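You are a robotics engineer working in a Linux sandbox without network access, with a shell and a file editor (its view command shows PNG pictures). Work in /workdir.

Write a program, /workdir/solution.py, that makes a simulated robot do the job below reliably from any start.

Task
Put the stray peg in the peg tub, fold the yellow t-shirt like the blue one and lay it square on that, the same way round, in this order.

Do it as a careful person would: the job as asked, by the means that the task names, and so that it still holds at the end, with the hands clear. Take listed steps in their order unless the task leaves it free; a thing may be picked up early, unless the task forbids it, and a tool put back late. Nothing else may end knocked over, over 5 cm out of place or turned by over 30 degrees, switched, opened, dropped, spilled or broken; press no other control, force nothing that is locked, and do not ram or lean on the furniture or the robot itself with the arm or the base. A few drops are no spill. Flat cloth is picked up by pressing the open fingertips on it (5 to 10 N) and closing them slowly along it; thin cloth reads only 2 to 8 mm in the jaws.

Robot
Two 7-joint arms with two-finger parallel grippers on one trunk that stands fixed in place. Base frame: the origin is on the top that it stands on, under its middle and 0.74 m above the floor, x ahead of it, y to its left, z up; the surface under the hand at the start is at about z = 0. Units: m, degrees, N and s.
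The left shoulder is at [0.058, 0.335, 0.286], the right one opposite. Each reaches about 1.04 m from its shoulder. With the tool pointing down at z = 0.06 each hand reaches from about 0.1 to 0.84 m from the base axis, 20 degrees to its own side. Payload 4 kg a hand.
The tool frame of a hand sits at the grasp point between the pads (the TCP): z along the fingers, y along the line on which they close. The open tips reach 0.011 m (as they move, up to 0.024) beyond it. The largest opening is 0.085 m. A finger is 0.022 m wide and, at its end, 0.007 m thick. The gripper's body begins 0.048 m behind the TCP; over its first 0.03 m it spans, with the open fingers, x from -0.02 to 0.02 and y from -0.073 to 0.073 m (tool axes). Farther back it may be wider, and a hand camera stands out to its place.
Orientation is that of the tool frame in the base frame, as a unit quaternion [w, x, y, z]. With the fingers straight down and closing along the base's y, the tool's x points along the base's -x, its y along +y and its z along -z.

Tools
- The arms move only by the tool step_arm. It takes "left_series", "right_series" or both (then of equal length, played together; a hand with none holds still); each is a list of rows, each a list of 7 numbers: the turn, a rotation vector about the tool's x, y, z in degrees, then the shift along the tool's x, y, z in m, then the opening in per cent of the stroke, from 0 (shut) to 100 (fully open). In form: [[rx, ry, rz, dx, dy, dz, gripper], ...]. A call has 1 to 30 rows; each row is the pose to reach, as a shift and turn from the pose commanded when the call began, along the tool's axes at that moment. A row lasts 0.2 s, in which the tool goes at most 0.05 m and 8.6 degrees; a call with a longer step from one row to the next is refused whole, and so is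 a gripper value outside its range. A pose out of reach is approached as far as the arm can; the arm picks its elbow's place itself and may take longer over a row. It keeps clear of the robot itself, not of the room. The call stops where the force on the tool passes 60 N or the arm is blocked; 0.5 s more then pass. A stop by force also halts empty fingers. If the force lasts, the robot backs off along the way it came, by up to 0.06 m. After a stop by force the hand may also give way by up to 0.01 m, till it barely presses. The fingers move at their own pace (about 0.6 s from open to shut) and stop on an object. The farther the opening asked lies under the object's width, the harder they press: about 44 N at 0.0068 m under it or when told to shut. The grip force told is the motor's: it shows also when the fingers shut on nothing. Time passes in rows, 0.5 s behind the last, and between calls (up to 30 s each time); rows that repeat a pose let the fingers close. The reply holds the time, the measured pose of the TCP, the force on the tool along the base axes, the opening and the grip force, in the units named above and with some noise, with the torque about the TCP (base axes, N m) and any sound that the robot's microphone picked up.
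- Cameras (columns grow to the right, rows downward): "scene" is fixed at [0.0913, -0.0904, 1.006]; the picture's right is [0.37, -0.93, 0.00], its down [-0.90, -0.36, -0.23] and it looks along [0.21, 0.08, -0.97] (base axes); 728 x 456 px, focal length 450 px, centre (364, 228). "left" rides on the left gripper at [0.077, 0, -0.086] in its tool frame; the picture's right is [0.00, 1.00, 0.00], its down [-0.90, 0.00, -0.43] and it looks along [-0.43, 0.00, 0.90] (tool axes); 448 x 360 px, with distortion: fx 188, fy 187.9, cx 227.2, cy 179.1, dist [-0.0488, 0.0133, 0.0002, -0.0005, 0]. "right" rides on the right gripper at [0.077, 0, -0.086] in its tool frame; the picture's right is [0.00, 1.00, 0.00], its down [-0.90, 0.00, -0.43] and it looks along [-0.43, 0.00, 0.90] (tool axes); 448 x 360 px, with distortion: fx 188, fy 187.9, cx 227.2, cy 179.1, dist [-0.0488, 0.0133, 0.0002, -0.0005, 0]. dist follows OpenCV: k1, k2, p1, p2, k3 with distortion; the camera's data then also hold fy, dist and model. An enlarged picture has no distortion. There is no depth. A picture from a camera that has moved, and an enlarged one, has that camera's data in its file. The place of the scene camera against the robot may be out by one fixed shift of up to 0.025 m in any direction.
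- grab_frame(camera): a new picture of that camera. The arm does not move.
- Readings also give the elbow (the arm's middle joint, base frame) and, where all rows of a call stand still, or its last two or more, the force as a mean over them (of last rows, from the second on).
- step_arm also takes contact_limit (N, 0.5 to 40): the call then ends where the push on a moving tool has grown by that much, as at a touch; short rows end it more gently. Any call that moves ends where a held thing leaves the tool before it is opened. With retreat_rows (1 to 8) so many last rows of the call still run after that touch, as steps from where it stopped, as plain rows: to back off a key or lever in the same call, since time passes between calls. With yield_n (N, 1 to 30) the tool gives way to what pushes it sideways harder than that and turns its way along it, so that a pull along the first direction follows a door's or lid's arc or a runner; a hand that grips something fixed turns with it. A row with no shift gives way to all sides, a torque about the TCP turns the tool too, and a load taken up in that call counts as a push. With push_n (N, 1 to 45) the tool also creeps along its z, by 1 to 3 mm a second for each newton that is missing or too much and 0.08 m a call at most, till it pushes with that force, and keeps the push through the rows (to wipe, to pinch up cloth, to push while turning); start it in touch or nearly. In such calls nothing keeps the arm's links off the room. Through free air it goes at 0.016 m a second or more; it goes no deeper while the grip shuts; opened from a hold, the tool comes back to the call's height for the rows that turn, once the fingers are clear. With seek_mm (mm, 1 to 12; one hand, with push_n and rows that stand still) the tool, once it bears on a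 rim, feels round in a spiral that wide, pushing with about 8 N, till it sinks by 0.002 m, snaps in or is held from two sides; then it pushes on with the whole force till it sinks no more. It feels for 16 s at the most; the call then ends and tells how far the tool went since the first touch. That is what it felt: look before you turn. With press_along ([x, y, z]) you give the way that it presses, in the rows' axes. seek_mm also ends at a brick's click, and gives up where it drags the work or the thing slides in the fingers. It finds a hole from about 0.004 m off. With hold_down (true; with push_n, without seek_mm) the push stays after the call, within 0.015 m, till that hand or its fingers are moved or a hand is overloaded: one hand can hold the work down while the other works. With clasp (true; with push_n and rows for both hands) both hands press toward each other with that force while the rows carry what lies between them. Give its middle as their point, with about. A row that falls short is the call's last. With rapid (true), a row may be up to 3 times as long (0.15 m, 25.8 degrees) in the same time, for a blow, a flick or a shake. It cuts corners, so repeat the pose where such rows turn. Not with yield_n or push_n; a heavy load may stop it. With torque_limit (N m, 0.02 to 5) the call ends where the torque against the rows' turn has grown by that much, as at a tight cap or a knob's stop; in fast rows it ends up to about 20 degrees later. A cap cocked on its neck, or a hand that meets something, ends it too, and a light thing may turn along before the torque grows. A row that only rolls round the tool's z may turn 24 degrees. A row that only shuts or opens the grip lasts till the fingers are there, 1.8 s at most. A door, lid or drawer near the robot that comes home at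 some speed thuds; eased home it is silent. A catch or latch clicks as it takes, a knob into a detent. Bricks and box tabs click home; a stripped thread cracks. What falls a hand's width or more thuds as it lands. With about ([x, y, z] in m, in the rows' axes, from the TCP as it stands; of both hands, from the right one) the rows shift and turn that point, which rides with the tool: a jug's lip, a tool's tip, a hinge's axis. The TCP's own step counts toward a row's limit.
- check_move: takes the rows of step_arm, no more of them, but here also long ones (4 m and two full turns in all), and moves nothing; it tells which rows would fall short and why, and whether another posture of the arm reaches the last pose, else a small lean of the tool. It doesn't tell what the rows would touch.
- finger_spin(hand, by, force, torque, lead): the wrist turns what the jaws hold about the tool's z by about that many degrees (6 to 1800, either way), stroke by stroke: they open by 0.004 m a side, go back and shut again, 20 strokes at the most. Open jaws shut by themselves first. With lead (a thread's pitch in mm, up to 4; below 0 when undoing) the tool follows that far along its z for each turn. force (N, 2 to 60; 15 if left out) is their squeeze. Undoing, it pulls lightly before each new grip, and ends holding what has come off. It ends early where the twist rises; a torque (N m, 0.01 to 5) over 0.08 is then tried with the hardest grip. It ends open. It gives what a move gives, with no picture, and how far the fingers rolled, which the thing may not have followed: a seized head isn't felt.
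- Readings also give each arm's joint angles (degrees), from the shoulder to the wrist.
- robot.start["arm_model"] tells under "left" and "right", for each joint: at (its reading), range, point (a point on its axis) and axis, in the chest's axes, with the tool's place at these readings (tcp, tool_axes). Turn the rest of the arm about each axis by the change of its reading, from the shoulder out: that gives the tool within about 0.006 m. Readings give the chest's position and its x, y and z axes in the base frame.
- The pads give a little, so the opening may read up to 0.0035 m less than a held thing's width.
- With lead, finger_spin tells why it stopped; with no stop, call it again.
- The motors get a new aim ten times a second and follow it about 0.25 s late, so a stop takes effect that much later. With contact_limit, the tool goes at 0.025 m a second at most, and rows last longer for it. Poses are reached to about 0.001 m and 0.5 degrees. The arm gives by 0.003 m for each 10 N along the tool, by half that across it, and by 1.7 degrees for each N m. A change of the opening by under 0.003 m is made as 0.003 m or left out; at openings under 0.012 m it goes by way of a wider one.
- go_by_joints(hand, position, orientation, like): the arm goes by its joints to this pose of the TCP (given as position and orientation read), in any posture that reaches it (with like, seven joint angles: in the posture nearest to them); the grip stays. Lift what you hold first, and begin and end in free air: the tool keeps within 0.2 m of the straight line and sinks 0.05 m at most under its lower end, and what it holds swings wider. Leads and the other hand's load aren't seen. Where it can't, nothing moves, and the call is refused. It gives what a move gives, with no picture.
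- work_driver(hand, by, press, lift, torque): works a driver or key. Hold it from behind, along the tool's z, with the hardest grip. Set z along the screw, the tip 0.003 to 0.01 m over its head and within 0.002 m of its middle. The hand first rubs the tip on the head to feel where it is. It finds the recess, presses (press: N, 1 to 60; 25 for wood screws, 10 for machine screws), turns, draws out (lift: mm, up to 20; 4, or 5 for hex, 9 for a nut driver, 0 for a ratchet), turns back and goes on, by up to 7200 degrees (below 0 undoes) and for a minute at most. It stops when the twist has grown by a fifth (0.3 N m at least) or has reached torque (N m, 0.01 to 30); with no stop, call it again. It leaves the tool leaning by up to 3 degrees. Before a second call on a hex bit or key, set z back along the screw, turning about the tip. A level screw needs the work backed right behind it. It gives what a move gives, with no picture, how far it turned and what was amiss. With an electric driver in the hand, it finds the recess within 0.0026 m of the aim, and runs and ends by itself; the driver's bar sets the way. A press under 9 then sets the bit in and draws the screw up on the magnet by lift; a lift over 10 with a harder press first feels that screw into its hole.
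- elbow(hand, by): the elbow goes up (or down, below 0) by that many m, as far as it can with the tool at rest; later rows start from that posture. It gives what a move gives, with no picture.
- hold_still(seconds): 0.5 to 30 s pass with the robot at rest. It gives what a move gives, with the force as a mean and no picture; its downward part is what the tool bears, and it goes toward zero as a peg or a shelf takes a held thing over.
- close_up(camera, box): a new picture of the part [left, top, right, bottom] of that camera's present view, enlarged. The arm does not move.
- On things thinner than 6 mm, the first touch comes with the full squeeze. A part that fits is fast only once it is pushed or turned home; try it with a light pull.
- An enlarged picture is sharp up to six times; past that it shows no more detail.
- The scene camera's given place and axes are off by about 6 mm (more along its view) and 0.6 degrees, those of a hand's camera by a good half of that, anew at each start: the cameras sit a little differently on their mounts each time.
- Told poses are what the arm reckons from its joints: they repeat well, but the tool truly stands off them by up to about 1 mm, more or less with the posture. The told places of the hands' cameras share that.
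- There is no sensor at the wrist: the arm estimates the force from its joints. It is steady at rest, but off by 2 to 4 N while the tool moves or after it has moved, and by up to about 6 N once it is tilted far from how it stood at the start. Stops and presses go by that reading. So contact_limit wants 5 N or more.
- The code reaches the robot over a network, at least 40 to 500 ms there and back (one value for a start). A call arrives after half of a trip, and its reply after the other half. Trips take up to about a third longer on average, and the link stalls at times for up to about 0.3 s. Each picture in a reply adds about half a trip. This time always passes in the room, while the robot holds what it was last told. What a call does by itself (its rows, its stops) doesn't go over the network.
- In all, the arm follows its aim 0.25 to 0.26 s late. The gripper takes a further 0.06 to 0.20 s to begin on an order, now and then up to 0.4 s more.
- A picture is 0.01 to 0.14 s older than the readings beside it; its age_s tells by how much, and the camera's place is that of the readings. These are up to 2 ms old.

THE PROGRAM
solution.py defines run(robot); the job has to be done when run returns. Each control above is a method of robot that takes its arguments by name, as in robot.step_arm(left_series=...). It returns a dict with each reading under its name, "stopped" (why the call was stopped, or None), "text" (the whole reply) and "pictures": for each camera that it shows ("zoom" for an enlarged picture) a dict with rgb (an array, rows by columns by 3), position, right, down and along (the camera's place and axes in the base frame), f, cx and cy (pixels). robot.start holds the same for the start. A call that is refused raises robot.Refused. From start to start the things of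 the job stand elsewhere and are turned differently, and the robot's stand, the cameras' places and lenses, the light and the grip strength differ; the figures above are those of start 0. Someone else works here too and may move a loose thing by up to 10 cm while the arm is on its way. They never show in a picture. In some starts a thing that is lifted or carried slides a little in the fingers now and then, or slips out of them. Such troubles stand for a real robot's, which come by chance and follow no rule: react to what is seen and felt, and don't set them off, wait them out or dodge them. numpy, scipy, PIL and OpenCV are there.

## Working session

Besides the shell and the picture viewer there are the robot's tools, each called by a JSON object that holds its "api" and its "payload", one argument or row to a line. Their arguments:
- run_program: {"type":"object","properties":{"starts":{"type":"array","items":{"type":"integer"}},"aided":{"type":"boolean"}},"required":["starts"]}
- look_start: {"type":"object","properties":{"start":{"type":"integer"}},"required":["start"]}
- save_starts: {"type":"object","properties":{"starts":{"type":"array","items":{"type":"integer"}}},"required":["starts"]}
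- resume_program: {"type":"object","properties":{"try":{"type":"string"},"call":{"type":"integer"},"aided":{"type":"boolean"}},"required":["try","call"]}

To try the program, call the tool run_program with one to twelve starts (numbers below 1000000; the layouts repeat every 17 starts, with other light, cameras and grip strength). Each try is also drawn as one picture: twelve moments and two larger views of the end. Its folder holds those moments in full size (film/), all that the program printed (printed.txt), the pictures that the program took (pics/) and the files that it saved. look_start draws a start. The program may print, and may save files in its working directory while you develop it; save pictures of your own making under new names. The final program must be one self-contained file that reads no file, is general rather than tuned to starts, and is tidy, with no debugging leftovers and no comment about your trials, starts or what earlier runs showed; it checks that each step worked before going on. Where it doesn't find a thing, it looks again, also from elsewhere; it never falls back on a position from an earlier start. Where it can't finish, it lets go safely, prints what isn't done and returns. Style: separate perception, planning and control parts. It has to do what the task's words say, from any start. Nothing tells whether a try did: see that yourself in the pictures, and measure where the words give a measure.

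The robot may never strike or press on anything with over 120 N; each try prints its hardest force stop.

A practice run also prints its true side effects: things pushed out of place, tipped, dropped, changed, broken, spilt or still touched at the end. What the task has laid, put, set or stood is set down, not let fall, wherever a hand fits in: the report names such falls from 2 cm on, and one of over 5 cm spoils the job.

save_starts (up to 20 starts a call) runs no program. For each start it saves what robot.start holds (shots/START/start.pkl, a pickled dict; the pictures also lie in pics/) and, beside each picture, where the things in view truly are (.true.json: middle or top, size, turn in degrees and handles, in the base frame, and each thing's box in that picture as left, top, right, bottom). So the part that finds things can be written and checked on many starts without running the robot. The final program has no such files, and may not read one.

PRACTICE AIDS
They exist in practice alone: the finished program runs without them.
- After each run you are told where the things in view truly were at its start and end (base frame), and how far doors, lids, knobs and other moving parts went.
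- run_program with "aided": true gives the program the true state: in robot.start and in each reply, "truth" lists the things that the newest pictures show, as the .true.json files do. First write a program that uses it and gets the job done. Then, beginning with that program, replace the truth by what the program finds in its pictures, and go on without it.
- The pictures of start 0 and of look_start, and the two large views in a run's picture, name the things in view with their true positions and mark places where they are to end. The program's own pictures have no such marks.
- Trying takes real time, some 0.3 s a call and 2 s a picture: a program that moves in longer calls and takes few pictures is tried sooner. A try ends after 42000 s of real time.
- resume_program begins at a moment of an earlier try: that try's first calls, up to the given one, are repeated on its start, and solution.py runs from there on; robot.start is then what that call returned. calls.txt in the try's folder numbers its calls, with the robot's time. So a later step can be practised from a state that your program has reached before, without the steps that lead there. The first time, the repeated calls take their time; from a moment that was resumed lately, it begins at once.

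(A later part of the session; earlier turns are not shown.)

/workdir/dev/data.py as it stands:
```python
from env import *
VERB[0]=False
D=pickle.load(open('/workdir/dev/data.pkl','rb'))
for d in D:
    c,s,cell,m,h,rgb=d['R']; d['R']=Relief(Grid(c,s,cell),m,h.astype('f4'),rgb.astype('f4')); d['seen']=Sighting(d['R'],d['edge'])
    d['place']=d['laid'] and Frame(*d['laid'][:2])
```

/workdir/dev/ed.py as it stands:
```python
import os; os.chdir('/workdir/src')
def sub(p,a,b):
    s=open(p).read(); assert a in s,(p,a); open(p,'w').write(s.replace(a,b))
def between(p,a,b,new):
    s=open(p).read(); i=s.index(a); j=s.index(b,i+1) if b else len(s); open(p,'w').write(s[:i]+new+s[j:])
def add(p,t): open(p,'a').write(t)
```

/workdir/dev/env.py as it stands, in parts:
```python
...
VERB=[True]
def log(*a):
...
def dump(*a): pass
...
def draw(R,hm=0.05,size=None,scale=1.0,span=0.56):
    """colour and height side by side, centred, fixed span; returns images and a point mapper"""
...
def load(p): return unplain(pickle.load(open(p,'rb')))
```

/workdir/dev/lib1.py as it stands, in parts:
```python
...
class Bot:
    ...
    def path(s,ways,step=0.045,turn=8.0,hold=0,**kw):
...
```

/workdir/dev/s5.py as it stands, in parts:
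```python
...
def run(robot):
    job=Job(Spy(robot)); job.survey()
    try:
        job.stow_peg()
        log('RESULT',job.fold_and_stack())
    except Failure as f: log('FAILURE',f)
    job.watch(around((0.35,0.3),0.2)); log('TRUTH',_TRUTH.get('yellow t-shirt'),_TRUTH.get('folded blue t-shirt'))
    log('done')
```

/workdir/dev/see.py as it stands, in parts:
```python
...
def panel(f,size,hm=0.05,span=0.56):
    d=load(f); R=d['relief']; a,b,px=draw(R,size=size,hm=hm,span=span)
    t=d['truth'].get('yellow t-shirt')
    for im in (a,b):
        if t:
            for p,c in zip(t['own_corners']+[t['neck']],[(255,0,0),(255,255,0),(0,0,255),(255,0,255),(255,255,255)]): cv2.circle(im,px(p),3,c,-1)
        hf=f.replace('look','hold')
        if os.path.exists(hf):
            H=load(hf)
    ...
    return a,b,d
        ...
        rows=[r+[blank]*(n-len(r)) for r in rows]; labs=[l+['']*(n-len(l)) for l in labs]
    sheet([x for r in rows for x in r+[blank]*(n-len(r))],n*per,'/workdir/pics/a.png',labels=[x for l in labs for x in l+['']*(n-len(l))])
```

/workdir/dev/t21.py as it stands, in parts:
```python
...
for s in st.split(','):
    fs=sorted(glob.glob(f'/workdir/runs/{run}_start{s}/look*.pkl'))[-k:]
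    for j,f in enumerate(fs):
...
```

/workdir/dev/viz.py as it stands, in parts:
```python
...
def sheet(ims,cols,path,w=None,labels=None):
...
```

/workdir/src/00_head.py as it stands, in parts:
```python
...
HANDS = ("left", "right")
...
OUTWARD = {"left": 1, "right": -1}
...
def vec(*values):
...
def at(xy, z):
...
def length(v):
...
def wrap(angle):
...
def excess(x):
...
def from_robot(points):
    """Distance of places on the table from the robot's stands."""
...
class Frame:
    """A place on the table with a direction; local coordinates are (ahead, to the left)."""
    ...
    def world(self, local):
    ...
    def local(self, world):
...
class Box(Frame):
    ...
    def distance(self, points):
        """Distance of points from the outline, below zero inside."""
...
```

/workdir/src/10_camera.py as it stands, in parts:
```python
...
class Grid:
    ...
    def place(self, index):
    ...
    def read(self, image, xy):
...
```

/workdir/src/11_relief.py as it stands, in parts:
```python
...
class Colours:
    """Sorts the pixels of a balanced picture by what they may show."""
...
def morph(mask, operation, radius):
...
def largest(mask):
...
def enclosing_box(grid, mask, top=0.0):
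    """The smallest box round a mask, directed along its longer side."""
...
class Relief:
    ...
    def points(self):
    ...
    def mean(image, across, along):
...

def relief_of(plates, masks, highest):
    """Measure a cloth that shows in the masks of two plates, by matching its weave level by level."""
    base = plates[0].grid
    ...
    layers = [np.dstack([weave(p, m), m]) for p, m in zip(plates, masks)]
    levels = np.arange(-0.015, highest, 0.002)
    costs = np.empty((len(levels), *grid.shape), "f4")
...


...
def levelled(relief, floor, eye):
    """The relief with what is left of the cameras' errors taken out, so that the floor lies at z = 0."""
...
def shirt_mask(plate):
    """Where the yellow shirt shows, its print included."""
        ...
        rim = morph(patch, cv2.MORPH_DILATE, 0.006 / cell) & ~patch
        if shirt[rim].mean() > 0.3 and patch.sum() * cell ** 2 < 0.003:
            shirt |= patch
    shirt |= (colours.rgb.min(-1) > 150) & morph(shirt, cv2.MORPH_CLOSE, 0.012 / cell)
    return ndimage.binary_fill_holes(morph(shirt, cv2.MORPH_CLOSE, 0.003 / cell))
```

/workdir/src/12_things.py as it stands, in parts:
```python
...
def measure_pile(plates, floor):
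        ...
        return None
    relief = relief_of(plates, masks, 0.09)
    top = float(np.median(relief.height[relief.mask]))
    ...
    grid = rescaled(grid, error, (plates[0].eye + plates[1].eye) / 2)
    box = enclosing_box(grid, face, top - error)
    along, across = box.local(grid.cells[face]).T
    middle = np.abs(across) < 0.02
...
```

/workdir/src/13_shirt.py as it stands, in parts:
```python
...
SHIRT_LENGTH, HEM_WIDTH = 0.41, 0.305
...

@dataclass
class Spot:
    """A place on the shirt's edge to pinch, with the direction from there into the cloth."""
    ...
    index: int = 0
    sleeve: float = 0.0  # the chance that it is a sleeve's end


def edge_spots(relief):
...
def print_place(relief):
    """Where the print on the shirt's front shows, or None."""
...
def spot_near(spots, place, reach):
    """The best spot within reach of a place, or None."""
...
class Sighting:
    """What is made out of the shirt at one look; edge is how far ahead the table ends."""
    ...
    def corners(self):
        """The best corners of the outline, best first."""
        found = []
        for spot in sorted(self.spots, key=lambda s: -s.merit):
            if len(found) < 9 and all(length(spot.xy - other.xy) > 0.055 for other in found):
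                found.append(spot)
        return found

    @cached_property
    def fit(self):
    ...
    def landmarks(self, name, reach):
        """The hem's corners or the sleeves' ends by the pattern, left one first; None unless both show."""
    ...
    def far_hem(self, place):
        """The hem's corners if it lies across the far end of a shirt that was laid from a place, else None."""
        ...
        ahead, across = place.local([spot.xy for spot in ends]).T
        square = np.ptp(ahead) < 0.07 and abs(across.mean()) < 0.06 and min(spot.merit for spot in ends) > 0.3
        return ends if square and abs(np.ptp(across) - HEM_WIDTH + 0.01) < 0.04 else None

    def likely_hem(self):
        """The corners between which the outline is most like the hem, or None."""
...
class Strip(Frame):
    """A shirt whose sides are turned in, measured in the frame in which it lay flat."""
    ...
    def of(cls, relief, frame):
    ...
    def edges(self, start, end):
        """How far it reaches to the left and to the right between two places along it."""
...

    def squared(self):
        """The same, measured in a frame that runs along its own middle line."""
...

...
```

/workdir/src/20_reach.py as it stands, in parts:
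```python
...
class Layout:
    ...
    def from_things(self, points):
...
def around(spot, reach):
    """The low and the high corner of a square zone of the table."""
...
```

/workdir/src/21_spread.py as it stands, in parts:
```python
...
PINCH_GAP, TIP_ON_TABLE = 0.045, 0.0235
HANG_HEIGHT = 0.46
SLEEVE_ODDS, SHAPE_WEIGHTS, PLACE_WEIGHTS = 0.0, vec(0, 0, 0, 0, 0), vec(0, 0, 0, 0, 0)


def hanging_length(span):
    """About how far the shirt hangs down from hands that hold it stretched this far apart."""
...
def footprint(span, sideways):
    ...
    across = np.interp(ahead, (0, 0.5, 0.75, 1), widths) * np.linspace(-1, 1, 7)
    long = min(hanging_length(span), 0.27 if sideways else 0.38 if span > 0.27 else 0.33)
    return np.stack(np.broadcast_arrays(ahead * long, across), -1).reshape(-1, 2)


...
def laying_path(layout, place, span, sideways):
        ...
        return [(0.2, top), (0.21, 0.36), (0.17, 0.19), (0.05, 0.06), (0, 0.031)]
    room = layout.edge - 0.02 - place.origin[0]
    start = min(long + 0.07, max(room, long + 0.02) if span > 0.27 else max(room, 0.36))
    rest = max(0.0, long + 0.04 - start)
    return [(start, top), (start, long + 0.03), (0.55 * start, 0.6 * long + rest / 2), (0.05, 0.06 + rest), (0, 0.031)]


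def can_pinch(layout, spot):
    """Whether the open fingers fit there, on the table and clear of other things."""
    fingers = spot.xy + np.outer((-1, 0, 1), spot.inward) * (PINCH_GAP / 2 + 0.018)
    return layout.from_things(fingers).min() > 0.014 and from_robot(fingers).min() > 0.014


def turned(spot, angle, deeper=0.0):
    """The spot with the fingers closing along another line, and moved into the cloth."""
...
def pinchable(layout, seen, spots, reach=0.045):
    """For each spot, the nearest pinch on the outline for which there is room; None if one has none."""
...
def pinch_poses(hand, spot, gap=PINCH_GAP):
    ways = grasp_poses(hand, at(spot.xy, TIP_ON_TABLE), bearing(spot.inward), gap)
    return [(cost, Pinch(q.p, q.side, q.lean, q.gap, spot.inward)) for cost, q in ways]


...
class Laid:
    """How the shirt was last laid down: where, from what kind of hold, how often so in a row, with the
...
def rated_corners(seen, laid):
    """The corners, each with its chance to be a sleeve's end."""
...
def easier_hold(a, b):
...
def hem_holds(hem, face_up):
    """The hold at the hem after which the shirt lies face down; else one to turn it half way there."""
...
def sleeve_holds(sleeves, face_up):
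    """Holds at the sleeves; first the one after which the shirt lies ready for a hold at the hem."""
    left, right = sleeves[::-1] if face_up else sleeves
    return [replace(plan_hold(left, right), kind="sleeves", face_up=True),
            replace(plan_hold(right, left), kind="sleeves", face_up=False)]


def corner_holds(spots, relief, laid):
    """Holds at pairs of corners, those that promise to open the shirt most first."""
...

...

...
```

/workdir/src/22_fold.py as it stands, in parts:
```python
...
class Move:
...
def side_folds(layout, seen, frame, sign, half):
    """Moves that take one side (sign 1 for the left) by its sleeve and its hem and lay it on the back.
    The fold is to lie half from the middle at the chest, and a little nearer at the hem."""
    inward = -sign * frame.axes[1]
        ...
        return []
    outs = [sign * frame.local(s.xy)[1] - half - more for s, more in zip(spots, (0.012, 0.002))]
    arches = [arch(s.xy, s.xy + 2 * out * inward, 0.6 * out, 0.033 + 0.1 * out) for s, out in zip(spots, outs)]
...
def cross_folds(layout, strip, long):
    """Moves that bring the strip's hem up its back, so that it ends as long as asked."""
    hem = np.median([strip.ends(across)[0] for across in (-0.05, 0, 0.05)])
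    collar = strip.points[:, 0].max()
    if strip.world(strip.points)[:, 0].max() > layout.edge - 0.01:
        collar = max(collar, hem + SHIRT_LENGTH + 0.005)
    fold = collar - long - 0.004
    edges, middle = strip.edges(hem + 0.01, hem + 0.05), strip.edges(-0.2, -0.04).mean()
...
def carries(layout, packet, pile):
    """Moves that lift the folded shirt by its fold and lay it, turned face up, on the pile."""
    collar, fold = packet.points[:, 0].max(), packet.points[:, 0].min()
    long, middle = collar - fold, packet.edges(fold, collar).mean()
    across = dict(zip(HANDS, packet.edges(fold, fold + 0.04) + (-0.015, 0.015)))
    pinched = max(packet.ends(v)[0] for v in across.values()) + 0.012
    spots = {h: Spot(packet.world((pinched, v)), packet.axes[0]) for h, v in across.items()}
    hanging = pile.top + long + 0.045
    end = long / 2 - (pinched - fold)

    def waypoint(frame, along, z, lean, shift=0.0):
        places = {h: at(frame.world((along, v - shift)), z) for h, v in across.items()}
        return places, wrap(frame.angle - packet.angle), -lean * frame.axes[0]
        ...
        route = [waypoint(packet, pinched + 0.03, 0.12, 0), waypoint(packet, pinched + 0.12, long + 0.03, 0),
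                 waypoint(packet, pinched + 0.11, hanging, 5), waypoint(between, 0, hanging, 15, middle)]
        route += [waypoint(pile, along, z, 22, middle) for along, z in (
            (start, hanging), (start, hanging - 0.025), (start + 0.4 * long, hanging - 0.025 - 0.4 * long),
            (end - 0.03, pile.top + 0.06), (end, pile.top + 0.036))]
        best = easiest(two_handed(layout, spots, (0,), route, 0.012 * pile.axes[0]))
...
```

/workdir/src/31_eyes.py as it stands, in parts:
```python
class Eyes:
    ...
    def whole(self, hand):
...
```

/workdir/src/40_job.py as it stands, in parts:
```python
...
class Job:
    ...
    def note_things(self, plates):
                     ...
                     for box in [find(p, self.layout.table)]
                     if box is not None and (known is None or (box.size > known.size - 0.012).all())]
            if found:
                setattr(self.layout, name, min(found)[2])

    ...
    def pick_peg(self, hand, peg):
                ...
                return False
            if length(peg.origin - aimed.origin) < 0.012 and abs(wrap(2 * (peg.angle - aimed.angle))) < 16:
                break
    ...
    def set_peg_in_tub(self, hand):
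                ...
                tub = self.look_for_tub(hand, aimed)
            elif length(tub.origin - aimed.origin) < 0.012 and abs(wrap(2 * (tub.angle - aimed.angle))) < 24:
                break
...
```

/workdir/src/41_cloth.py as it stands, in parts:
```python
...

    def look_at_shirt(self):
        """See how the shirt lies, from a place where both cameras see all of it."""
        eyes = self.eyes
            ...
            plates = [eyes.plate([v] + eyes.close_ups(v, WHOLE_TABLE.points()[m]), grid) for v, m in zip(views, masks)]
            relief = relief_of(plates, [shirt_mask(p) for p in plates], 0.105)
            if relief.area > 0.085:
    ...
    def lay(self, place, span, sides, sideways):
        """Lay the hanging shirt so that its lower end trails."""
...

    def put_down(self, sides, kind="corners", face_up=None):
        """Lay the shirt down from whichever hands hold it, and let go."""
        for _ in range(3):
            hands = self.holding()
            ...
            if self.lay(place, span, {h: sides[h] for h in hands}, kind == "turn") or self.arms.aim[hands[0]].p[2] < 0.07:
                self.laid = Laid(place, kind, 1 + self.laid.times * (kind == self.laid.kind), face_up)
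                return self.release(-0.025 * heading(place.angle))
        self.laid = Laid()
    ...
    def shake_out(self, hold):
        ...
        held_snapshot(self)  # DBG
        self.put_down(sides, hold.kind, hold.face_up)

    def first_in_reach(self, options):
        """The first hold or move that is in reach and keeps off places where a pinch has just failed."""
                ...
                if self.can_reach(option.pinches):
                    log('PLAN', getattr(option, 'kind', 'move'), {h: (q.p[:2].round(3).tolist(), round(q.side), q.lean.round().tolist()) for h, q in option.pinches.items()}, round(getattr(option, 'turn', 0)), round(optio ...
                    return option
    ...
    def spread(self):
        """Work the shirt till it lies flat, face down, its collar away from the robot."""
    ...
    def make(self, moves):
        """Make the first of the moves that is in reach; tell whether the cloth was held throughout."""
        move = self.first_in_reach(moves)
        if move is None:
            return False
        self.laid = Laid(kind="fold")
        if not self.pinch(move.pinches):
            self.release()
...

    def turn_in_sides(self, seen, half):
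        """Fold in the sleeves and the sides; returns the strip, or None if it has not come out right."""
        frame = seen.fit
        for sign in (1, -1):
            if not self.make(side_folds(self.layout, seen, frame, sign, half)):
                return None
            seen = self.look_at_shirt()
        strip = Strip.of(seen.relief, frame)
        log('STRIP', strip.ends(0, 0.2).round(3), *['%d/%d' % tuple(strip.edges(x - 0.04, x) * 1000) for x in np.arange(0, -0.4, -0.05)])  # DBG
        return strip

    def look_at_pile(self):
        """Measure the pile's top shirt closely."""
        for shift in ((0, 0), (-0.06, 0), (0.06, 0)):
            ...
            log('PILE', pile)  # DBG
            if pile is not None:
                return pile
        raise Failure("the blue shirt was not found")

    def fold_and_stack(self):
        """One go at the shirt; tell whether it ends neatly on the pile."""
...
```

```bash
cd /workdir/dev && cat > /tmp/p.py <<'E'
from ed import *
sub('13_shirt.py','''        square = np.ptp(ahead) < 0.07 and abs(across.mean()) < 0.06 and min(spot.merit for spot in ends) > 0.3
''','''        square = ahead.mean() > 0.22 and np.ptp(ahead) < 0.07 and abs(across.mean()) < 0.07
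''')
sub('21_spread.py','SLEEVE_ODDS, SHAPE_WEIGHTS, PLACE_WEIGHTS = 0.0, vec(0, 0, 0, 0, 0), vec(0, 0, 0, 0, 0)\n',
 'SLEEVE_ODDS, SHAPE_WEIGHTS, PLACE_WEIGHTS = -1.9, vec(3.4, -19, 6.5, 1.2, 2.2), vec(1.6, -4.1, 6.8, 2.1, 2)\n')
sub('21_spread.py','''    left, right = sleeves[::-1] if face_up else sleeves
''','''    left, right = (replace(spot, sleeve=0.8) for spot in (sleeves[::-1] if face_up else sleeves))
''')
between('21_spread.py','def corner_holds',None,'''def corner_holds(spots, laid):
    """Holds at pairs of corners, those most likely to be both sleeves first. The ends just let go of
    are not both taken again, and after every third hold in vain neither is."""
    def merit(a, b):
        again = sum(laid.place.local([a.xy, b.xy])[:, 0] < 0.06) if laid.place else 0
        return (np.log((a.sleeve + 0.003) * (b.sleeve + 0.003)) - 30 * excess(0.26 - length(a.xy - b.xy))
                - 4 * (again == 2) - 4 * again * (laid.kind == "corners" and laid.times % 4 == 0))

    pairs = sorted(itertools.combinations(spots, 2), key=lambda pair: -merit(*pair))[:8]
    holds = [(easier_hold(*pair), merit(*pair)) for pair in pairs]
    return [hold for hold, _ in sorted(holds, key=lambda option: 0.15 * option[0].cost ** 2 - option[1])]


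def hem_to_hold(seen, laid):
    """The hem's corners if they are known well enough, first the left one as seen from the hem toward
    the collar; and whether the shirt lies face up, if that is known."""
    misfit = seen.fit.misfit
    if laid.kind == "turn":
        ends = [spot_near(seen.spots, laid.place.world((0, OUTWARD[h] * HEM_WIDTH / 2)), 0.05) for h in HANDS]
        return ends if all(ends) else seen.likely_hem(), True
    if laid.span > 0.4 and seen.far_hem(laid.place):
        return seen.far_hem(laid.place), seen.face_up or laid.face_up
    tries = 2 if misfit < 0.0085 else 1
    if misfit > 0.0125 or seen.relief.area < 0.112 or (laid.kind == "hem" and laid.times >= tries):
        return None, None
    return seen.landmarks("hem", 0.045) if misfit < 0.011 else seen.likely_hem(), seen.face_up


def spreading_holds(layout, seen, laid):
    """The holds worth trying, best first. A hold at the hem leaves the shirt flat; one at the sleeves
    squares its front with its back and bares the hem; any other opens it up."""
    hem, face_up = hem_to_hold(seen, laid)
    hem = hem and pinchable(layout, seen, hem)
    if hem:
        yield from (hold for hold in hem_holds(hem, face_up) if hold.cost < 4)
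    sleeves = seen.fit.misfit < 0.0125 and seen.relief.area > 0.112 and seen.landmarks("sleeve", 0.08)
    sleeves = sleeves and pinchable(layout, seen, sleeves)
    if sleeves:
        yield from (hold for hold in sleeve_holds(sleeves, seen.face_up) if hold.cost < 4)
    corners = [replace(found[0], sleeve=spot.sleeve) for spot in rated_corners(seen, laid)
               for found in [pinchable(layout, seen, [spot], 0.025)] if found]
    yield from corner_holds(corners, laid)
''')
sub('21_spread.py','''    long = min(hanging_length(span), 0.27 if sideways else 0.38 if span > 0.27 else 0.33)''','''    long = min(hanging_length(span), 0.27 if sideways else 0.4 if span > 0.27 else 0.33)''')
sub('21_spread.py','''    room = layout.edge - 0.02 - place.origin[0]
    start = min(long + 0.07, max(room, long + 0.02) if span > 0.27 else max(room, 0.36))
''','''    start = long + 0.055 if span > 0.27 else np.clip(layout.edge + 0.02 - place.origin[0], 0.38, long + 0.055)
''')
sub('41_cloth.py','''    def put_down(self, sides, kind="corners", face_up=None):
        """Lay the shirt down from whichever hands hold it, and let go."""
''','''    def put_down(self, sides, hold=None):
        """Lay the shirt down from whichever hands hold it, and let go."""
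        kind, face_up = (hold.kind, hold.face_up) if hold else ("corners", None)
''')
sub('41_cloth.py','''                self.laid = Laid(place, kind, 1 + self.laid.times * (kind == self.laid.kind), face_up)
''','''                self.laid = Laid(place, kind, 1 + self.laid.times * (kind == self.laid.kind), span,
                                 {h: hold.sleeves[h] if hold else 0.0 for h in hands}, face_up)
''')
sub('41_cloth.py','self.put_down(sides, hold.kind, hold.face_up)','self.put_down(sides, hold)')
sub('41_cloth.py',"round(getattr(option, 'turn', 0)),","np.round(list(getattr(option, 'sleeves', {}).values()), 1), round(getattr(option, 'turn', 0)),")
E
PYTHONPATH=. python3 /tmp/p.py; cat > t29.py <<'E'
from see import *
run,_,st=sys.argv[1].partition(':'); ims=[];labs=[]
for s in st.split(','):
    fs=sorted(glob.glob(f'/workdir/runs/{run}_start{s}/look*.pkl'))[-3:]
    for j,f in enumerate(fs):
        d=load(f); R=d['relief']
        if j==2: R=replace(R,height=R.height-.042)
        a,b,px=draw(R,size=320,hm=.05,span=.33 if j else .5)
        if j==2:
            t=d['truth']['folded blue t-shirt']; F=Frame(vec(*t['centre'][:2]),t['yaw']-90)
            for im in (a,b):
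                cv2.polylines(im,[np.array([px(F.world((x*.1145,y*.0945))) for x,y in((1,1),(1,-1),(-1,-1),(-1,1))])],True,(255,255,255),1)
                for c in d['truth']['yellow t-shirt']['corners']: cv2.circle(im,px(c),3,(0,0,255),-1)
        ims+=[b] if j==0 else [a,b]; labs+=[s]*(1+(j>0))
sheet(ims,5,'/workdir/pics/a.png',labels=labs)
E
python3 t29.py 028:47,48,51
```

```text
(no output)
```

View /workdir/pics/a.png

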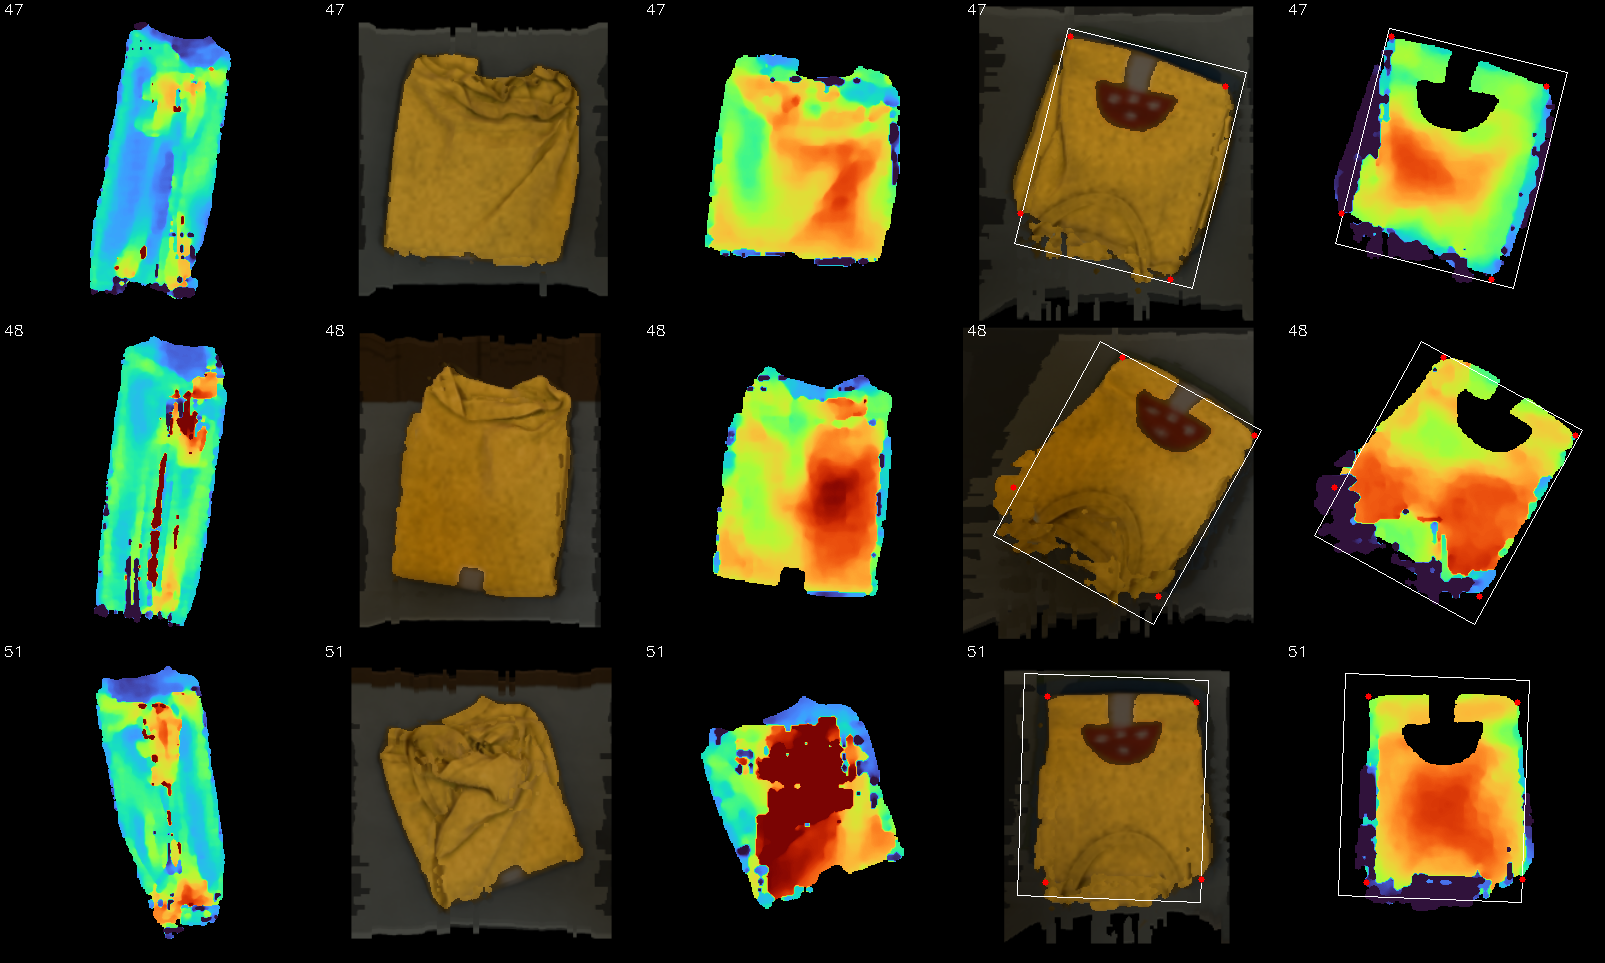

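```bash
cd /workdir/dev && cat > t30.py <<'E'
from data import *
o=[]
for d in D:
    s=d['seen']
    if s.fit.misfit<.008 and d['lay'] and d['lay'][0]=='hem':
        n=s.fit.local(d['truth'][4,:2]); L=s.fit.local(d['R'].outline); top=L[L[:,0]>L[:,0].max()-.06]
        # collar by the outline's level lines
        m=[ (lambda P:(P[:,1].max()+P[:,1].min())/2)(L[L[:,0]>x]) if (L[:,0]>x).any() else np.nan for x in (-.015,-.03)]
        o.append(f"{d['name'][1:]} {n[0]*1000:.0f},{n[1]*1000:+.0f} ({m[0]*1000:+.0f} {m[1]*1000:+.0f})")
print(' | '.join(o))
for n in ('028:47.5','028:48.9','028:51.9'):
    N={d['name']:d for d in D}; b,k=n.split('.'); k=int(k); F=N[n]['seen'].fit
    for j in range(4):
        d=N[f'{b}.{k+j}']; St=Strip.of(d['R'],F); print(d['name'],'neck',(F.local(d['truth'][4,:2])*1000).round(),*['%d/%d' % tuple(St.edges(x - 0.02, x) * 1000) for x in (-.06,-.12,-.2,-.3,-.38)],end=' ')
        hf=d['file'].replace('look','hold')
        if j<3:
            H=load(hf); print({h[0]:((F.local(q.p[:2])*1000).round().astype(int).tolist(),(F.local(H.path[-1][h].p[:2])*1000).round().astype(int).tolist(),round(wrap(2*(q.side+90-F.angle))/2)) for h,q in H.pinches.items()},end='')
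        print()
E
python3 t30.py
```

```text
26:25.11 -3,-9 (+14 +24) | 26:26.10 -10,-3 (+6 +11) | 26:26.16 -11,-4 (+5 +11) | 26:29.9 -5,+3 (+1 -1) | 27:34.5 -22,+21 (-24 +8) | 27:35.5 -5,+8 (+4 +2) | 27:36.10 -5,+3 (-8 -0) | 27:38.4 -7,-1 (+4 +5) | 27:42.5 -38,-13 (+nan +34) | 27:42.8 -20,+10 (+6 +3) | 27:42.9 -22,+14 (+18 -4) | 27:44.7 -10,+7 (-14 -8) | 27:44.8 -11,+5 (-15 -9) | 27:44.10 -14,+7 (-5 +3) | 27:45.5 -40,+9 (+nan +44) | 27:45.8 -57,-2 (+nan +nan) | 28:47.5 -10,-9 (-1 +8) | 28:48.9 1,-8 (+6 +19) | 28:51.8 -19,+9 (-41 +3) | 28:51.9 -12,+6 (+1 +1) | 28:57.5 -8,-8 (-2 +4)
028:47.5 neck [-10.  -9.] 201/-187 215/-180 151/-156 154/-154 153/-161 {'l': ([-100, 214], [-100, -7], 70), 'r': ([-410, 139], [-410, 49], -44)}
028:47.6 neck [-19.   7.] 77/-158 80/-170 79/-144 79/-139 77/-144 {'l': ([-405, -133], [-405, -55], 45), 'r': ([-94, -166], [-94, -41], -64)}
028:47.7 neck [-26.  -4.] 66/-98 69/-101 72/-101 74/-100 74/-97 {'l': ([-434, 56], [-56, 54], -15), 'r': ([-422, -81], [-69, -84], 50)}
028:47.8 neck [-40. -10.] 72/-109 74/-117 70/-112 0/0 0/0 
028:48.9 neck [ 1. -8.] 210/-150 195/-194 156/-152 154/-156 152/-153 {'l': ([-89, 199], [-89, -3], 82), 'r': ([-411, 138], [-411, 38], 62)}
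028:48.10 neck [2. 5.] 98/-175 98/-189 95/-145 89/-143 83/-140 {'l': ([-96, -171], [-96, -25], -65), 'r': ([-410, -128], [-410, -47], 52)}
028:48.11 neck [ 1. -5.] 83/-83 85/-84 83/-84 80/-84 74/-79 {'l': ([-428, 56], [-15, 59], -50), 'r': ([-426, -60], [-17, -57], 15)}
028:48.12 neck [-9.  1.] 94/-78 93/-80 -14/-30 0/0 0/0 
028:51.9 neck [-12.   6.] 177/-199 196/-195 154/-156 153/-152 155/-157 {'l': ([-109, 190], [-109, 15], 81), 'r': ([-406, 141], [-406, 43], 34)}
028:51.10 neck [-31.  29.] 91/-168 89/-180 85/-148 66/-152 46/-160 {'l': ([-93, -177], [-93, -27], -65), 'r': ([-402, -146], [-402, -38], 42)}
028:51.11 neck [-36.  -1.] 66/-98 67/-99 67/-93 57/-89 44/-75 {'l': ([-439, 26], [-67, 25], -15), 'r': ([-427, -55], [-79, -56], 15)}
028:51.12 neck [-47.  16.] 78/-93 74/-98 57/-107 0/0 0/0 
```

```bash
cd /workdir/dev && cat > /tmp/p.py <<'E'
from ed import *
sub('11_relief.py','def relief_of(plates, masks, highest):','def relief_of(plates, masks, lowest, highest):')
sub('11_relief.py','np.arange(-0.015, highest, 0.002)','np.arange(lowest, highest, 0.002)')
sub('11_relief.py','patch.sum() * cell ** 2 < 0.003:','patch.sum() * cell ** 2 < 0.0045:')
sub('11_relief.py','''(colours.rgb.min(-1) > 150) & morph(shirt, cv2.MORPH_CLOSE, 0.012 / cell)''','''(colours.rgb.min(-1) > 140) & morph(shirt, cv2.MORPH_CLOSE, 0.018 / cell)''')
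sub('12_things.py','relief_of(plates, masks, 0.09)','relief_of(plates, masks, -0.015, 0.09)')
sub('12_things.py','''    box = enclosing_box(grid, face, top - error)
''','''    box = enclosing_box(grid, face, top - error + 0.005)
    box.size += 0.009  # its rounded edges
''')
sub('13_shirt.py','''    sleeve: float = 0.0  # the chance that it is a sleeve's end
''','''    sleeve: float = 0.0  # the chance that it is a sleeve's end
    base: float = 0.0  # the height of what it lies on
''')
between('13_shirt.py','''    def squared(self)''',None,'''    def sides(self, start, end):
        """Its left and its right edge at each centimetre between two places along it."""
        return np.array([self.edges(x, x + 0.01) for x in np.arange(start, end - 0.005, 0.01)]).reshape(-1, 2)

    def ends(self, across, width=0.02):
        """Where it begins and ends along a line."""
        along = self.points[np.abs(self.points[:, 1] - across) < width / 2, 0]
        return vec(along.min(), along.max()) if len(along) else np.zeros(2)

    @property
    def extent(self):
        """Where it begins and ends as a whole."""
        return vec(self.points[:, 0].min(), self.points[:, 0].max())

    def along(self, start, end, middles):
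        """The same, measured in a frame that runs along a middle line given between two places."""
        slope, offset = np.polyfit(np.linspace(start - end, end - start, len(middles)) / 2, middles, 1)
        frame = Frame(self.world(((start + end) / 2, offset)), self.angle + np.degrees(0.8 * slope))
        frame.origin = frame.world((-(start + end) / 2, 0))
        return Strip(frame.origin, frame.angle, frame.local(self.world(self.points)))

    def squared(self, start, end):
        """The same, measured along its own middle line between two places."""
        return self.along(start, end, self.sides(start, end).mean(1))

    def by_open_side(self, sign):
        """The same, measured along the shirt's middle line as the side that is not yet turned in shows it."""
        return self.along(-0.37, -0.21, self.sides(-0.37, -0.21)[:, int(sign > 0)] + sign * HEM_WIDTH / 2)


def strip_faults(strip, pile):
    """How far a strip is from making a neat packet; each measure is 1 at the limit."""
    upper, lower = strip.sides(-0.23, -0.05), strip.sides(-0.38, -0.23)
    left, right = np.median(upper, 0)
    both = np.vstack([upper, lower])
    return {"width": abs(left - right - pile.size[1]) / 0.025,
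            "sides": max(both[:, 0].max() - left, right - both[:, 1].min()) / 0.015,
            "hem": (left - right - np.ptp(lower, axis=1).min()) / 0.09}


def packet_faults(packet, pile):
    """How far a folded shirt is from being as large as the pile, with straight sides; 1 is the limit."""
    start, end = packet.extent
    sides = packet.sides(start + 0.035, end - 0.035)
    if len(sides) < 8:
        return {"length": np.inf}
    left, right = np.median(sides, 0)
    return {"length": abs(end - start - pile.size[0] - 0.004) / 0.025, "width": abs(left - right - pile.size[1]) / 0.025,
            "sides": max(packet.points[:, 1].max() - left, right - packet.points[:, 1].min()) / 0.015,
            "square": max(left - sides[:, 0].min(), sides[:, 1].max() - right) / 0.03}


def stack_faults(relief, pile):
    """How far the shirt is from lying neatly on the pile, front up and collar toward the blue one's; 1 is the limit."""
    packet, mark = Strip.of(relief, pile), print_place(relief)
    start, end = packet.extent
    if mark is None or pile.local(mark)[0] < 0 or end - start < 0.16:
        return {"way round": np.inf}
    sides, own = packet.sides(start + 0.035, end - 0.035), packet.squared(start + 0.035, end - 0.035)
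    edges = np.r_[start, end, np.percentile(sides, (10, 90), axis=0).ravel()]
    wanted = np.r_[vec(-0.5, 0.5) * pile.size[0], vec(0.5, -0.5, 0.5, -0.5) * pile.size[1]]
    return {**packet_faults(own, pile), "edges": np.abs(edges - wanted).max() / 0.025,
            "turn": abs(own.angle - pile.angle) / 8, "collar": abs(own.local(mark)[1]) / 0.025,
            "smooth": (np.percentile(relief.height[relief.mask], 98) - pile.top) / 0.065}
''')
# planning
sub('21_spread.py','''def can_pinch(layout, spot):
    """Whether the open fingers fit there, on the table and clear of other things."""
    fingers = spot.xy + np.outer((-1, 0, 1), spot.inward) * (PINCH_GAP / 2 + 0.018)
    return layout.from_things(fingers).min() > 0.014 and from_robot(fingers).min() > 0.014
''','''def can_pinch(layout, spot):
    """Whether the open fingers fit there, clear of other things unless they are above them."""
    fingers = spot.xy + np.outer((-1, 0, 1), spot.inward) * (PINCH_GAP / 2 + 0.018)
    return (spot.base > 0 or layout.from_things(fingers).min() > 0.014) and from_robot(fingers).min() > 0.014
''')
sub('21_spread.py','''    found = []
    for spot in spots:
        options =''','''    found = []
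    for spot in spots:
        if layout.pile.distance(spot.xy) < 0.015 and seen.relief.grid.read(seen.relief.height, spot.xy[None]) > 0.02:
            found.append(replace(turned(spot, 0, 0.008), base=layout.pile.top + 0.005))
            continue
        options =''')
sub('21_spread.py','at(spot.xy, TIP_ON_TABLE), bearing','at(spot.xy, TIP_ON_TABLE + spot.base), bearing')
sub('22_fold.py','''    The fold is to lie half from the middle at the chest, and a little nearer at the hem."""''','''    The fold is to lie half from the middle at the chest, and a little nearer at the hem; the hands
    stop short by what the pinches gather."""''')
sub('22_fold.py','zip(spots, (0.012, 0.002))','zip(spots, (0.022, 0.012))')
sub('22_fold.py','fold = collar - long - 0.004','fold = collar - long - 0.026')
sub('22_fold.py','collar = strip.points[:, 0].max()\n','collar = strip.extent[1]\n')
sub('22_fold.py','''    collar, fold = packet.points[:, 0].max(), packet.points[:, 0].min()
    long, middle = collar - fold, packet.edges(fold, collar).mean()
''','''    fold, collar = packet.extent
    long = collar - fold
''')
sub('22_fold.py','''    def waypoint(frame, along, z, lean, shift=0.0):
        places = {h: at(frame.world((along, v - shift)), z)''','''    def waypoint(frame, along, z, lean):
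        places = {h: at(frame.world((along, v)), z)''')
sub('22_fold.py','hanging, 15, middle)','hanging, 15)')
sub('22_fold.py','z, 22, middle)','z, 22)')
sub('22_fold.py','hanging = pile.top + long + 0.045','hanging = pile.top + long + 0.04')
sub('22_fold.py','(end - 0.03, pile.top + 0.06), (end, pile.top + 0.036))','(end - 0.03, pile.top + 0.055), (end, pile.top + 0.033))')
# job
sub('41_cloth.py','''    def look_at_shirt(self):
        """See how the shirt lies, from a place where both cameras see all of it."""''','''    def look_at_shirt(self, lowest=-0.015):
        """See how the shirt lies, from a place where both cameras see all of it; its edge lies no lower than given."""''')
sub('41_cloth.py','for p in plates], 0.105)','for p in plates], lowest, max(0.105, lowest + 0.07))')
sub('41_cloth.py','''        move = self.first_in_reach(moves)
        if move is None:
            return False
        self.laid = Laid(kind="fold")
''','''        move = self.first_in_reach(moves)
        self.laid = Laid(kind="fold")
        if move is None:
            return False
''')
between('41_cloth.py','    def turn_in_sides','    def look_at_pile','''    def turn_in_sides(self, seen, half):
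        """Fold in the sleeves and the sides, the second so as to make up for the first; returns the strip or None."""
        if not self.make(side_folds(self.layout, seen, seen.fit, 1, half)):
            return None
        frame, seen = seen.fit, self.look_at_shirt()
        strip = Strip.of(seen.relief, frame).by_open_side(1)
        wider = np.median(strip.sides(-0.22, -0.06)[:, 0]) - half
        log('HALF wider %.0f' % (wider * 1000), 'shift', (frame.local(strip.world((-0.2, 0)))[1] * 1000).round(), round(strip.angle - frame.angle, 1), strip.sides(-0.38, -0.3).mean(0).round(3))  # DBG
        if abs(wider) > 0.035 or not self.make(side_folds(self.layout, seen, strip, -1, half - 0.6 * wider)):
            return None
        return Strip.of(self.look_at_shirt(0.0).relief, strip).squared(-0.3, -0.05)

''')
between('41_cloth.py','    def fold_and_stack',None,'''    def fold_and_stack(self, allowed):
        """One go at the shirt; tell whether it ends on the pile. It is given up where a step goes wrong
        or leaves a fault that is larger than allowed."""
        seen = self.spread()
        pile = self.look_at_pile()
        strip = self.turn_in_sides(seen, pile.size[1] / 2)
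        if strip: log('STRIP', strip.extent.round(3), *['%d/%d' % tuple(strip.edges(x - 0.04, x) * 1000) for x in np.arange(0, -0.4, -0.05)], show(strip_faults(strip, pile)))  # DBG
        if strip is None or max(strip_faults(strip, pile).values()) > allowed:
            return False
        if not self.make(cross_folds(self.layout, strip, pile.size[0] + 0.006)):
            return False
        self.shirt_zone = around(strip.world((-0.11, 0)), 0.15)
        packet = Strip.of(self.look_at_shirt(0.004).relief, strip).squared(-0.21, -0.05)
        log('PACKET', round(packet.angle - strip.angle, 1), packet.extent.round(3), *['%d/%d' % tuple(packet.edges(x - 0.04, x) * 1000) for x in np.arange(0, -0.25, -0.05)], show(packet_faults(packet, pile)))  # DBG
        if max(packet_faults(packet, pile).values()) > allowed:
            return False
        return self.make(carries(self.layout, packet, self.look_at_pile()))

    def faults_on_pile(self):
        pile = self.layout.pile
        self.shirt_zone = around(pile.origin, 0.15)
        relief = self.look_at_shirt(pile.top + 0.012).relief
        final = Strip.of(relief, pile); log('FINAL', final.extent.round(3), *['%d/%d' % tuple(final.edges(x - 0.04, x) * 1000) for x in np.arange(0.12, -0.12, -0.05)], show(stack_faults(relief, pile))); dump('pile', pile)  # DBG
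        return stack_faults(relief, pile)
''')
sub('41_cloth.py','''            if pile is not None:
                return pile''','''            if pile is not None:
                self.layout.pile = pile
                return pile''')
sub('40_job.py','''                     if box is not None and (known is None or (box.size > known.size - 0.012).all())]
            if found:
                setattr(self.layout, name, min(found)[2])''','''                     if box is not None and (known is None or (box.size > known.size - 0.012).all())]
            if found and (known is None or not same_place(known, min(found)[2])):
                setattr(self.layout, name, min(found)[2])''')
sub('40_job.py','''            if length(peg.origin - aimed.origin) < 0.012 and abs(wrap(2 * (peg.angle - aimed.angle))) < 16:''','''            if same_place(peg, aimed):''')
sub('40_job.py','''            elif length(tub.origin - aimed.origin) < 0.012 and abs(wrap(2 * (tub.angle - aimed.angle))) < 24:''','''            elif same_place(tub, aimed):''')
sub('00_head.py','''@dataclass
class Pose:''','''def same_place(a, b):
    return length(a.origin - b.origin) < 0.012 and abs(wrap(2 * (a.angle - b.angle))) < 20


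@dataclass
class Pose:''')
add('dbg.py','''def show(f): return ' '.join('%s=%.1f' % (k[:3], v) for k, v in f.items())
''')
E
PYTHONPATH=. python3 /tmp/p.py; cat > t31.py <<'E'
from see import *
VERB[0]=False
def show(f): return ' '.join('%s=%.1f' % (k[:3], v) for k, v in f.items())
def redo(d,lo):
    P=[replace(p,rgb=p.rgb.astype('f4')) for p in d['plates']]; R=relief_of(P,[shirt_mask(p) for p in P],lo,max(.105,lo+.07)); return levelled(R,d['floor'],(P[0].eye+P[1].eye)/2)
ims=[]
for s in (47,48,51):
    r=f'/workdir/runs/028_start{s}'; L=[load(f) for f in sorted(glob.glob(r+'/look*.pkl'))[-5:]]; pile=load(r+'/pile.pkl'); pile.size+=.009; pile.top+=.005; lay=L[0]['layout']
    fit=Sighting(L[0]['relief'],lay.edge).fit; st=Strip.of(L[1]['relief'],fit).by_open_side(1)
    print(s,'half',np.median(st.sides(-.22,-.06)[:,0]).round(3),fit.local(st.world((-.2,0))),st.angle-fit.angle,st.local(L[1]['truth']['yellow t-shirt']['neck'][:2]),[round(m.cost,1) for m in side_folds(lay,Sighting(L[1]['relief'],lay.edge),st,-1,.094)[:2]])
    st=Strip.of(redo(L[2],0),st).squared(-.3,-.05); print('  ',show(strip_faults(st,pile)),[round(m.cost,1) for m in cross_folds(lay,st,.235)[:2]])
    R=redo(L[3],.004); pk=Strip.of(R,st).squared(-.21,-.05); print('  ',show(packet_faults(pk,pile)),[round(m.cost,1) for m in carries(lay,pk,pile)[:2]]); ims.append(draw(R,size=270,span=.33)[0])
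    R=redo(L[4],pile.top+.012); print('  ',show(stack_faults(R,pile))); a,b,px=draw(R,size=270,span=.33,hm=.1)
    for c in L[4]['truth']['yellow t-shirt']['corners']: cv2.circle(a,px(c),3,(0,0,255),-1)
    ims.append(a)
    S=Sighting(L[4]['relief'],lay.edge); lay.pile=pile
    print('  off pile',[(h.kind,round(h.cost,1),[q.p.round(2).tolist() for q in h.pinches.values()]) for h in itertools.islice(spreading_holds(lay,S,Laid(kind='fold')),2)])
sheet(ims,6,'/workdir/pics/a.png')
E
python3 t31.py; python3 - <<'E'
import sys; sys.path.insert(0,'/workdir/dev')
from env import *
for r in sorted(glob.glob('/workdir/runs/02[5-8]*')):
    fs=sorted(glob.glob(r+'/look*.pkl'))
    if not fs: continue
    c=[t['centre'][:2]+[t['yaw']] for f in (fs[0],fs[len(fs)//2],fs[-1]) for t in [pickle.load(open(f,'rb'))['truth'].get('folded blue t-shirt')] if t]
    if c and np.ptp(c,axis=0)[:2].max()>.004: print(r,c)
E
```

```text
47 half 0.074 [-0.2    0.008] -2.187864060092547 [-0.019  0.006] [np.float64(0.1), np.float64(0.3)]
   wid=1.0 sid=0.3 hem=0.1 [np.float64(1.2), np.float64(1.2)]
   len=1.0 wid=0.2 sid=0.1 squ=0.2 [np.float64(0.4), np.float64(2.1)]
   way=inf
  off pile [('corners', 0.7, [[0.43, 0.45, 0.06], [0.38, 0.3, 0.06]]), ('corners', 0.0, [[0.35, 0.48, 0.06], [0.38, 0.3, 0.06]])]
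48 half 0.091 [-0.2    0.007] -1.0850036757154111 [0.002 0.002] [np.float64(0.0), np.float64(0.0)]
   wid=0.5 sid=0.1 hem=0.1 [np.float64(2.7), np.float64(2.9)]
   len=0.2 wid=0.5 sid=0.2 squ=0.4 [np.float64(1.7), np.float64(6.4)]
   way=inf
  off pile [('corners', 0.5, [[0.3, 0.65, 0.02], [0.37, 0.44, 0.07]]), ('corners', 1.7, [[0.42, 0.54, 0.07], [0.21, 0.5, 0.07]])]
51 half 0.084 [-0.2    0.003] 1.113576767887114 [-0.031  0.023] [np.float64(0.0), np.float64(0.0)]
   wid=1.0 sid=0.3 hem=0.4 [np.float64(2.6), np.float64(4.0)]
   len=1.4 wid=0.9 sid=0.3 squ=0.2 [np.float64(3.7), np.float64(4.9)]
   way=inf
  off pile [('corners', 1.5, [[0.34, 0.51, 0.07], [0.18, 0.36, 0.07]]), ('corners', 2.2, [[0.34, 0.51, 0.07], [0.15, 0.4, 0.07]])]
/workdir/runs/025_start20 [[0.363, 0.488, 84.0], [0.363, 0.488, 84.0], [0.37, 0.483, 89.0]]
/workdir/runs/026_start25 [[0.4, 0.362, 84.0], [0.4, 0.362, 84.0], [0.393, 0.361, 76.0]]
/workdir/runs/027_start42 [[0.4, 0.362, 84.0], [0.399, 0.362, 82.0], [0.39, 0.358, 73.0]]
/workdir/runs/027_start45 [[0.324, 0.46, 118.0], [0.327, 0.46, 115.0], [0.334, 0.462, 111.0]]
```

View /workdir/pics/a.png

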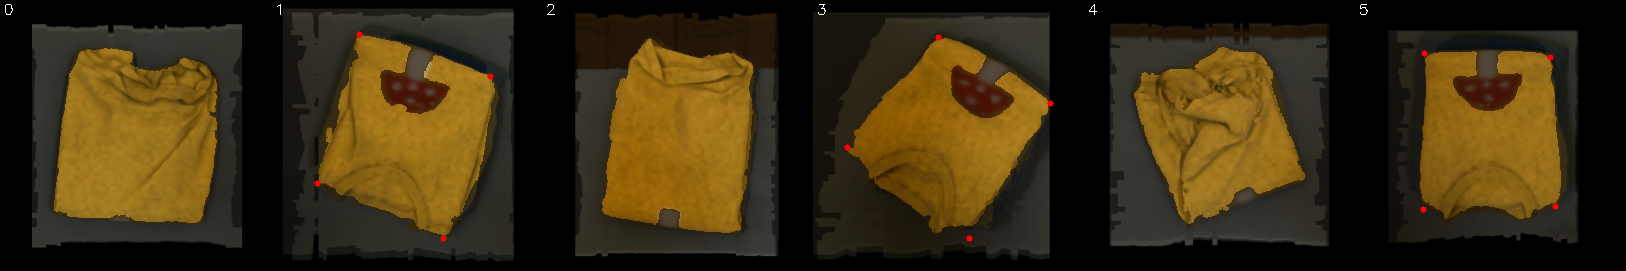

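```bash
cd /workdir/dev && cat > t32.py <<'E'
from see import *
for s in (47,48,51):
    d=load(sorted(glob.glob(f'/workdir/runs/028_start{s}/look*.pkl'))[-1])
    for p in d['plates']:
        C=Colours(p.rgb); cell=p.grid.cell; shirt=largest(morph(C.yellow & p.seen, cv2.MORPH_OPEN, 0.003 / cell))
        patch=largest(C.red & morph(shirt, cv2.MORPH_CLOSE, 0.03 / cell)); rim=morph(patch, cv2.MORPH_DILATE, 0.006 / cell) & ~patch
        full=largest(C.red); pp=np.argwhere(full).mean(0)
        stem=morph(shirt|patch, cv2.MORPH_CLOSE, 0.018 / cell)&~shirt&~patch
        print(s,round(patch.sum()*cell**2,4),round(full.sum()*cell**2,4),shirt[rim].mean().round(2),np.median(C.rgb[full],0),np.median(C.rgb[largest(morph(stem,cv2.MORPH_OPEN,5))],0),shirt_mask(p)[tuple(pp.astype(int))])
E
python3 t32.py
```

```text
47 0.0026 0.0026 0.17 [160.853  54.076  17.778] [189.983 159.937 126.828] False
47 0.0025 0.0025 0.26 [173.354  62.943  24.117] [204.691 182.424 150.97 ] True
48 0.0024 0.0024 0.14 [160.374  51.5    14.946] [184.228 152.553 121.031] False
48 0.0026 0.0026 0.17 [166.262  56.237  18.469] [190.338 159.863 126.692] False
51 0.0025 0.0025 0.21 [149.03   50.983  18.392] [172.439 144.874 115.379] False
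51 0.0026 0.0026 0.2 [165.176  58.57   21.925] [190.256 160.128 128.77 ] False
```

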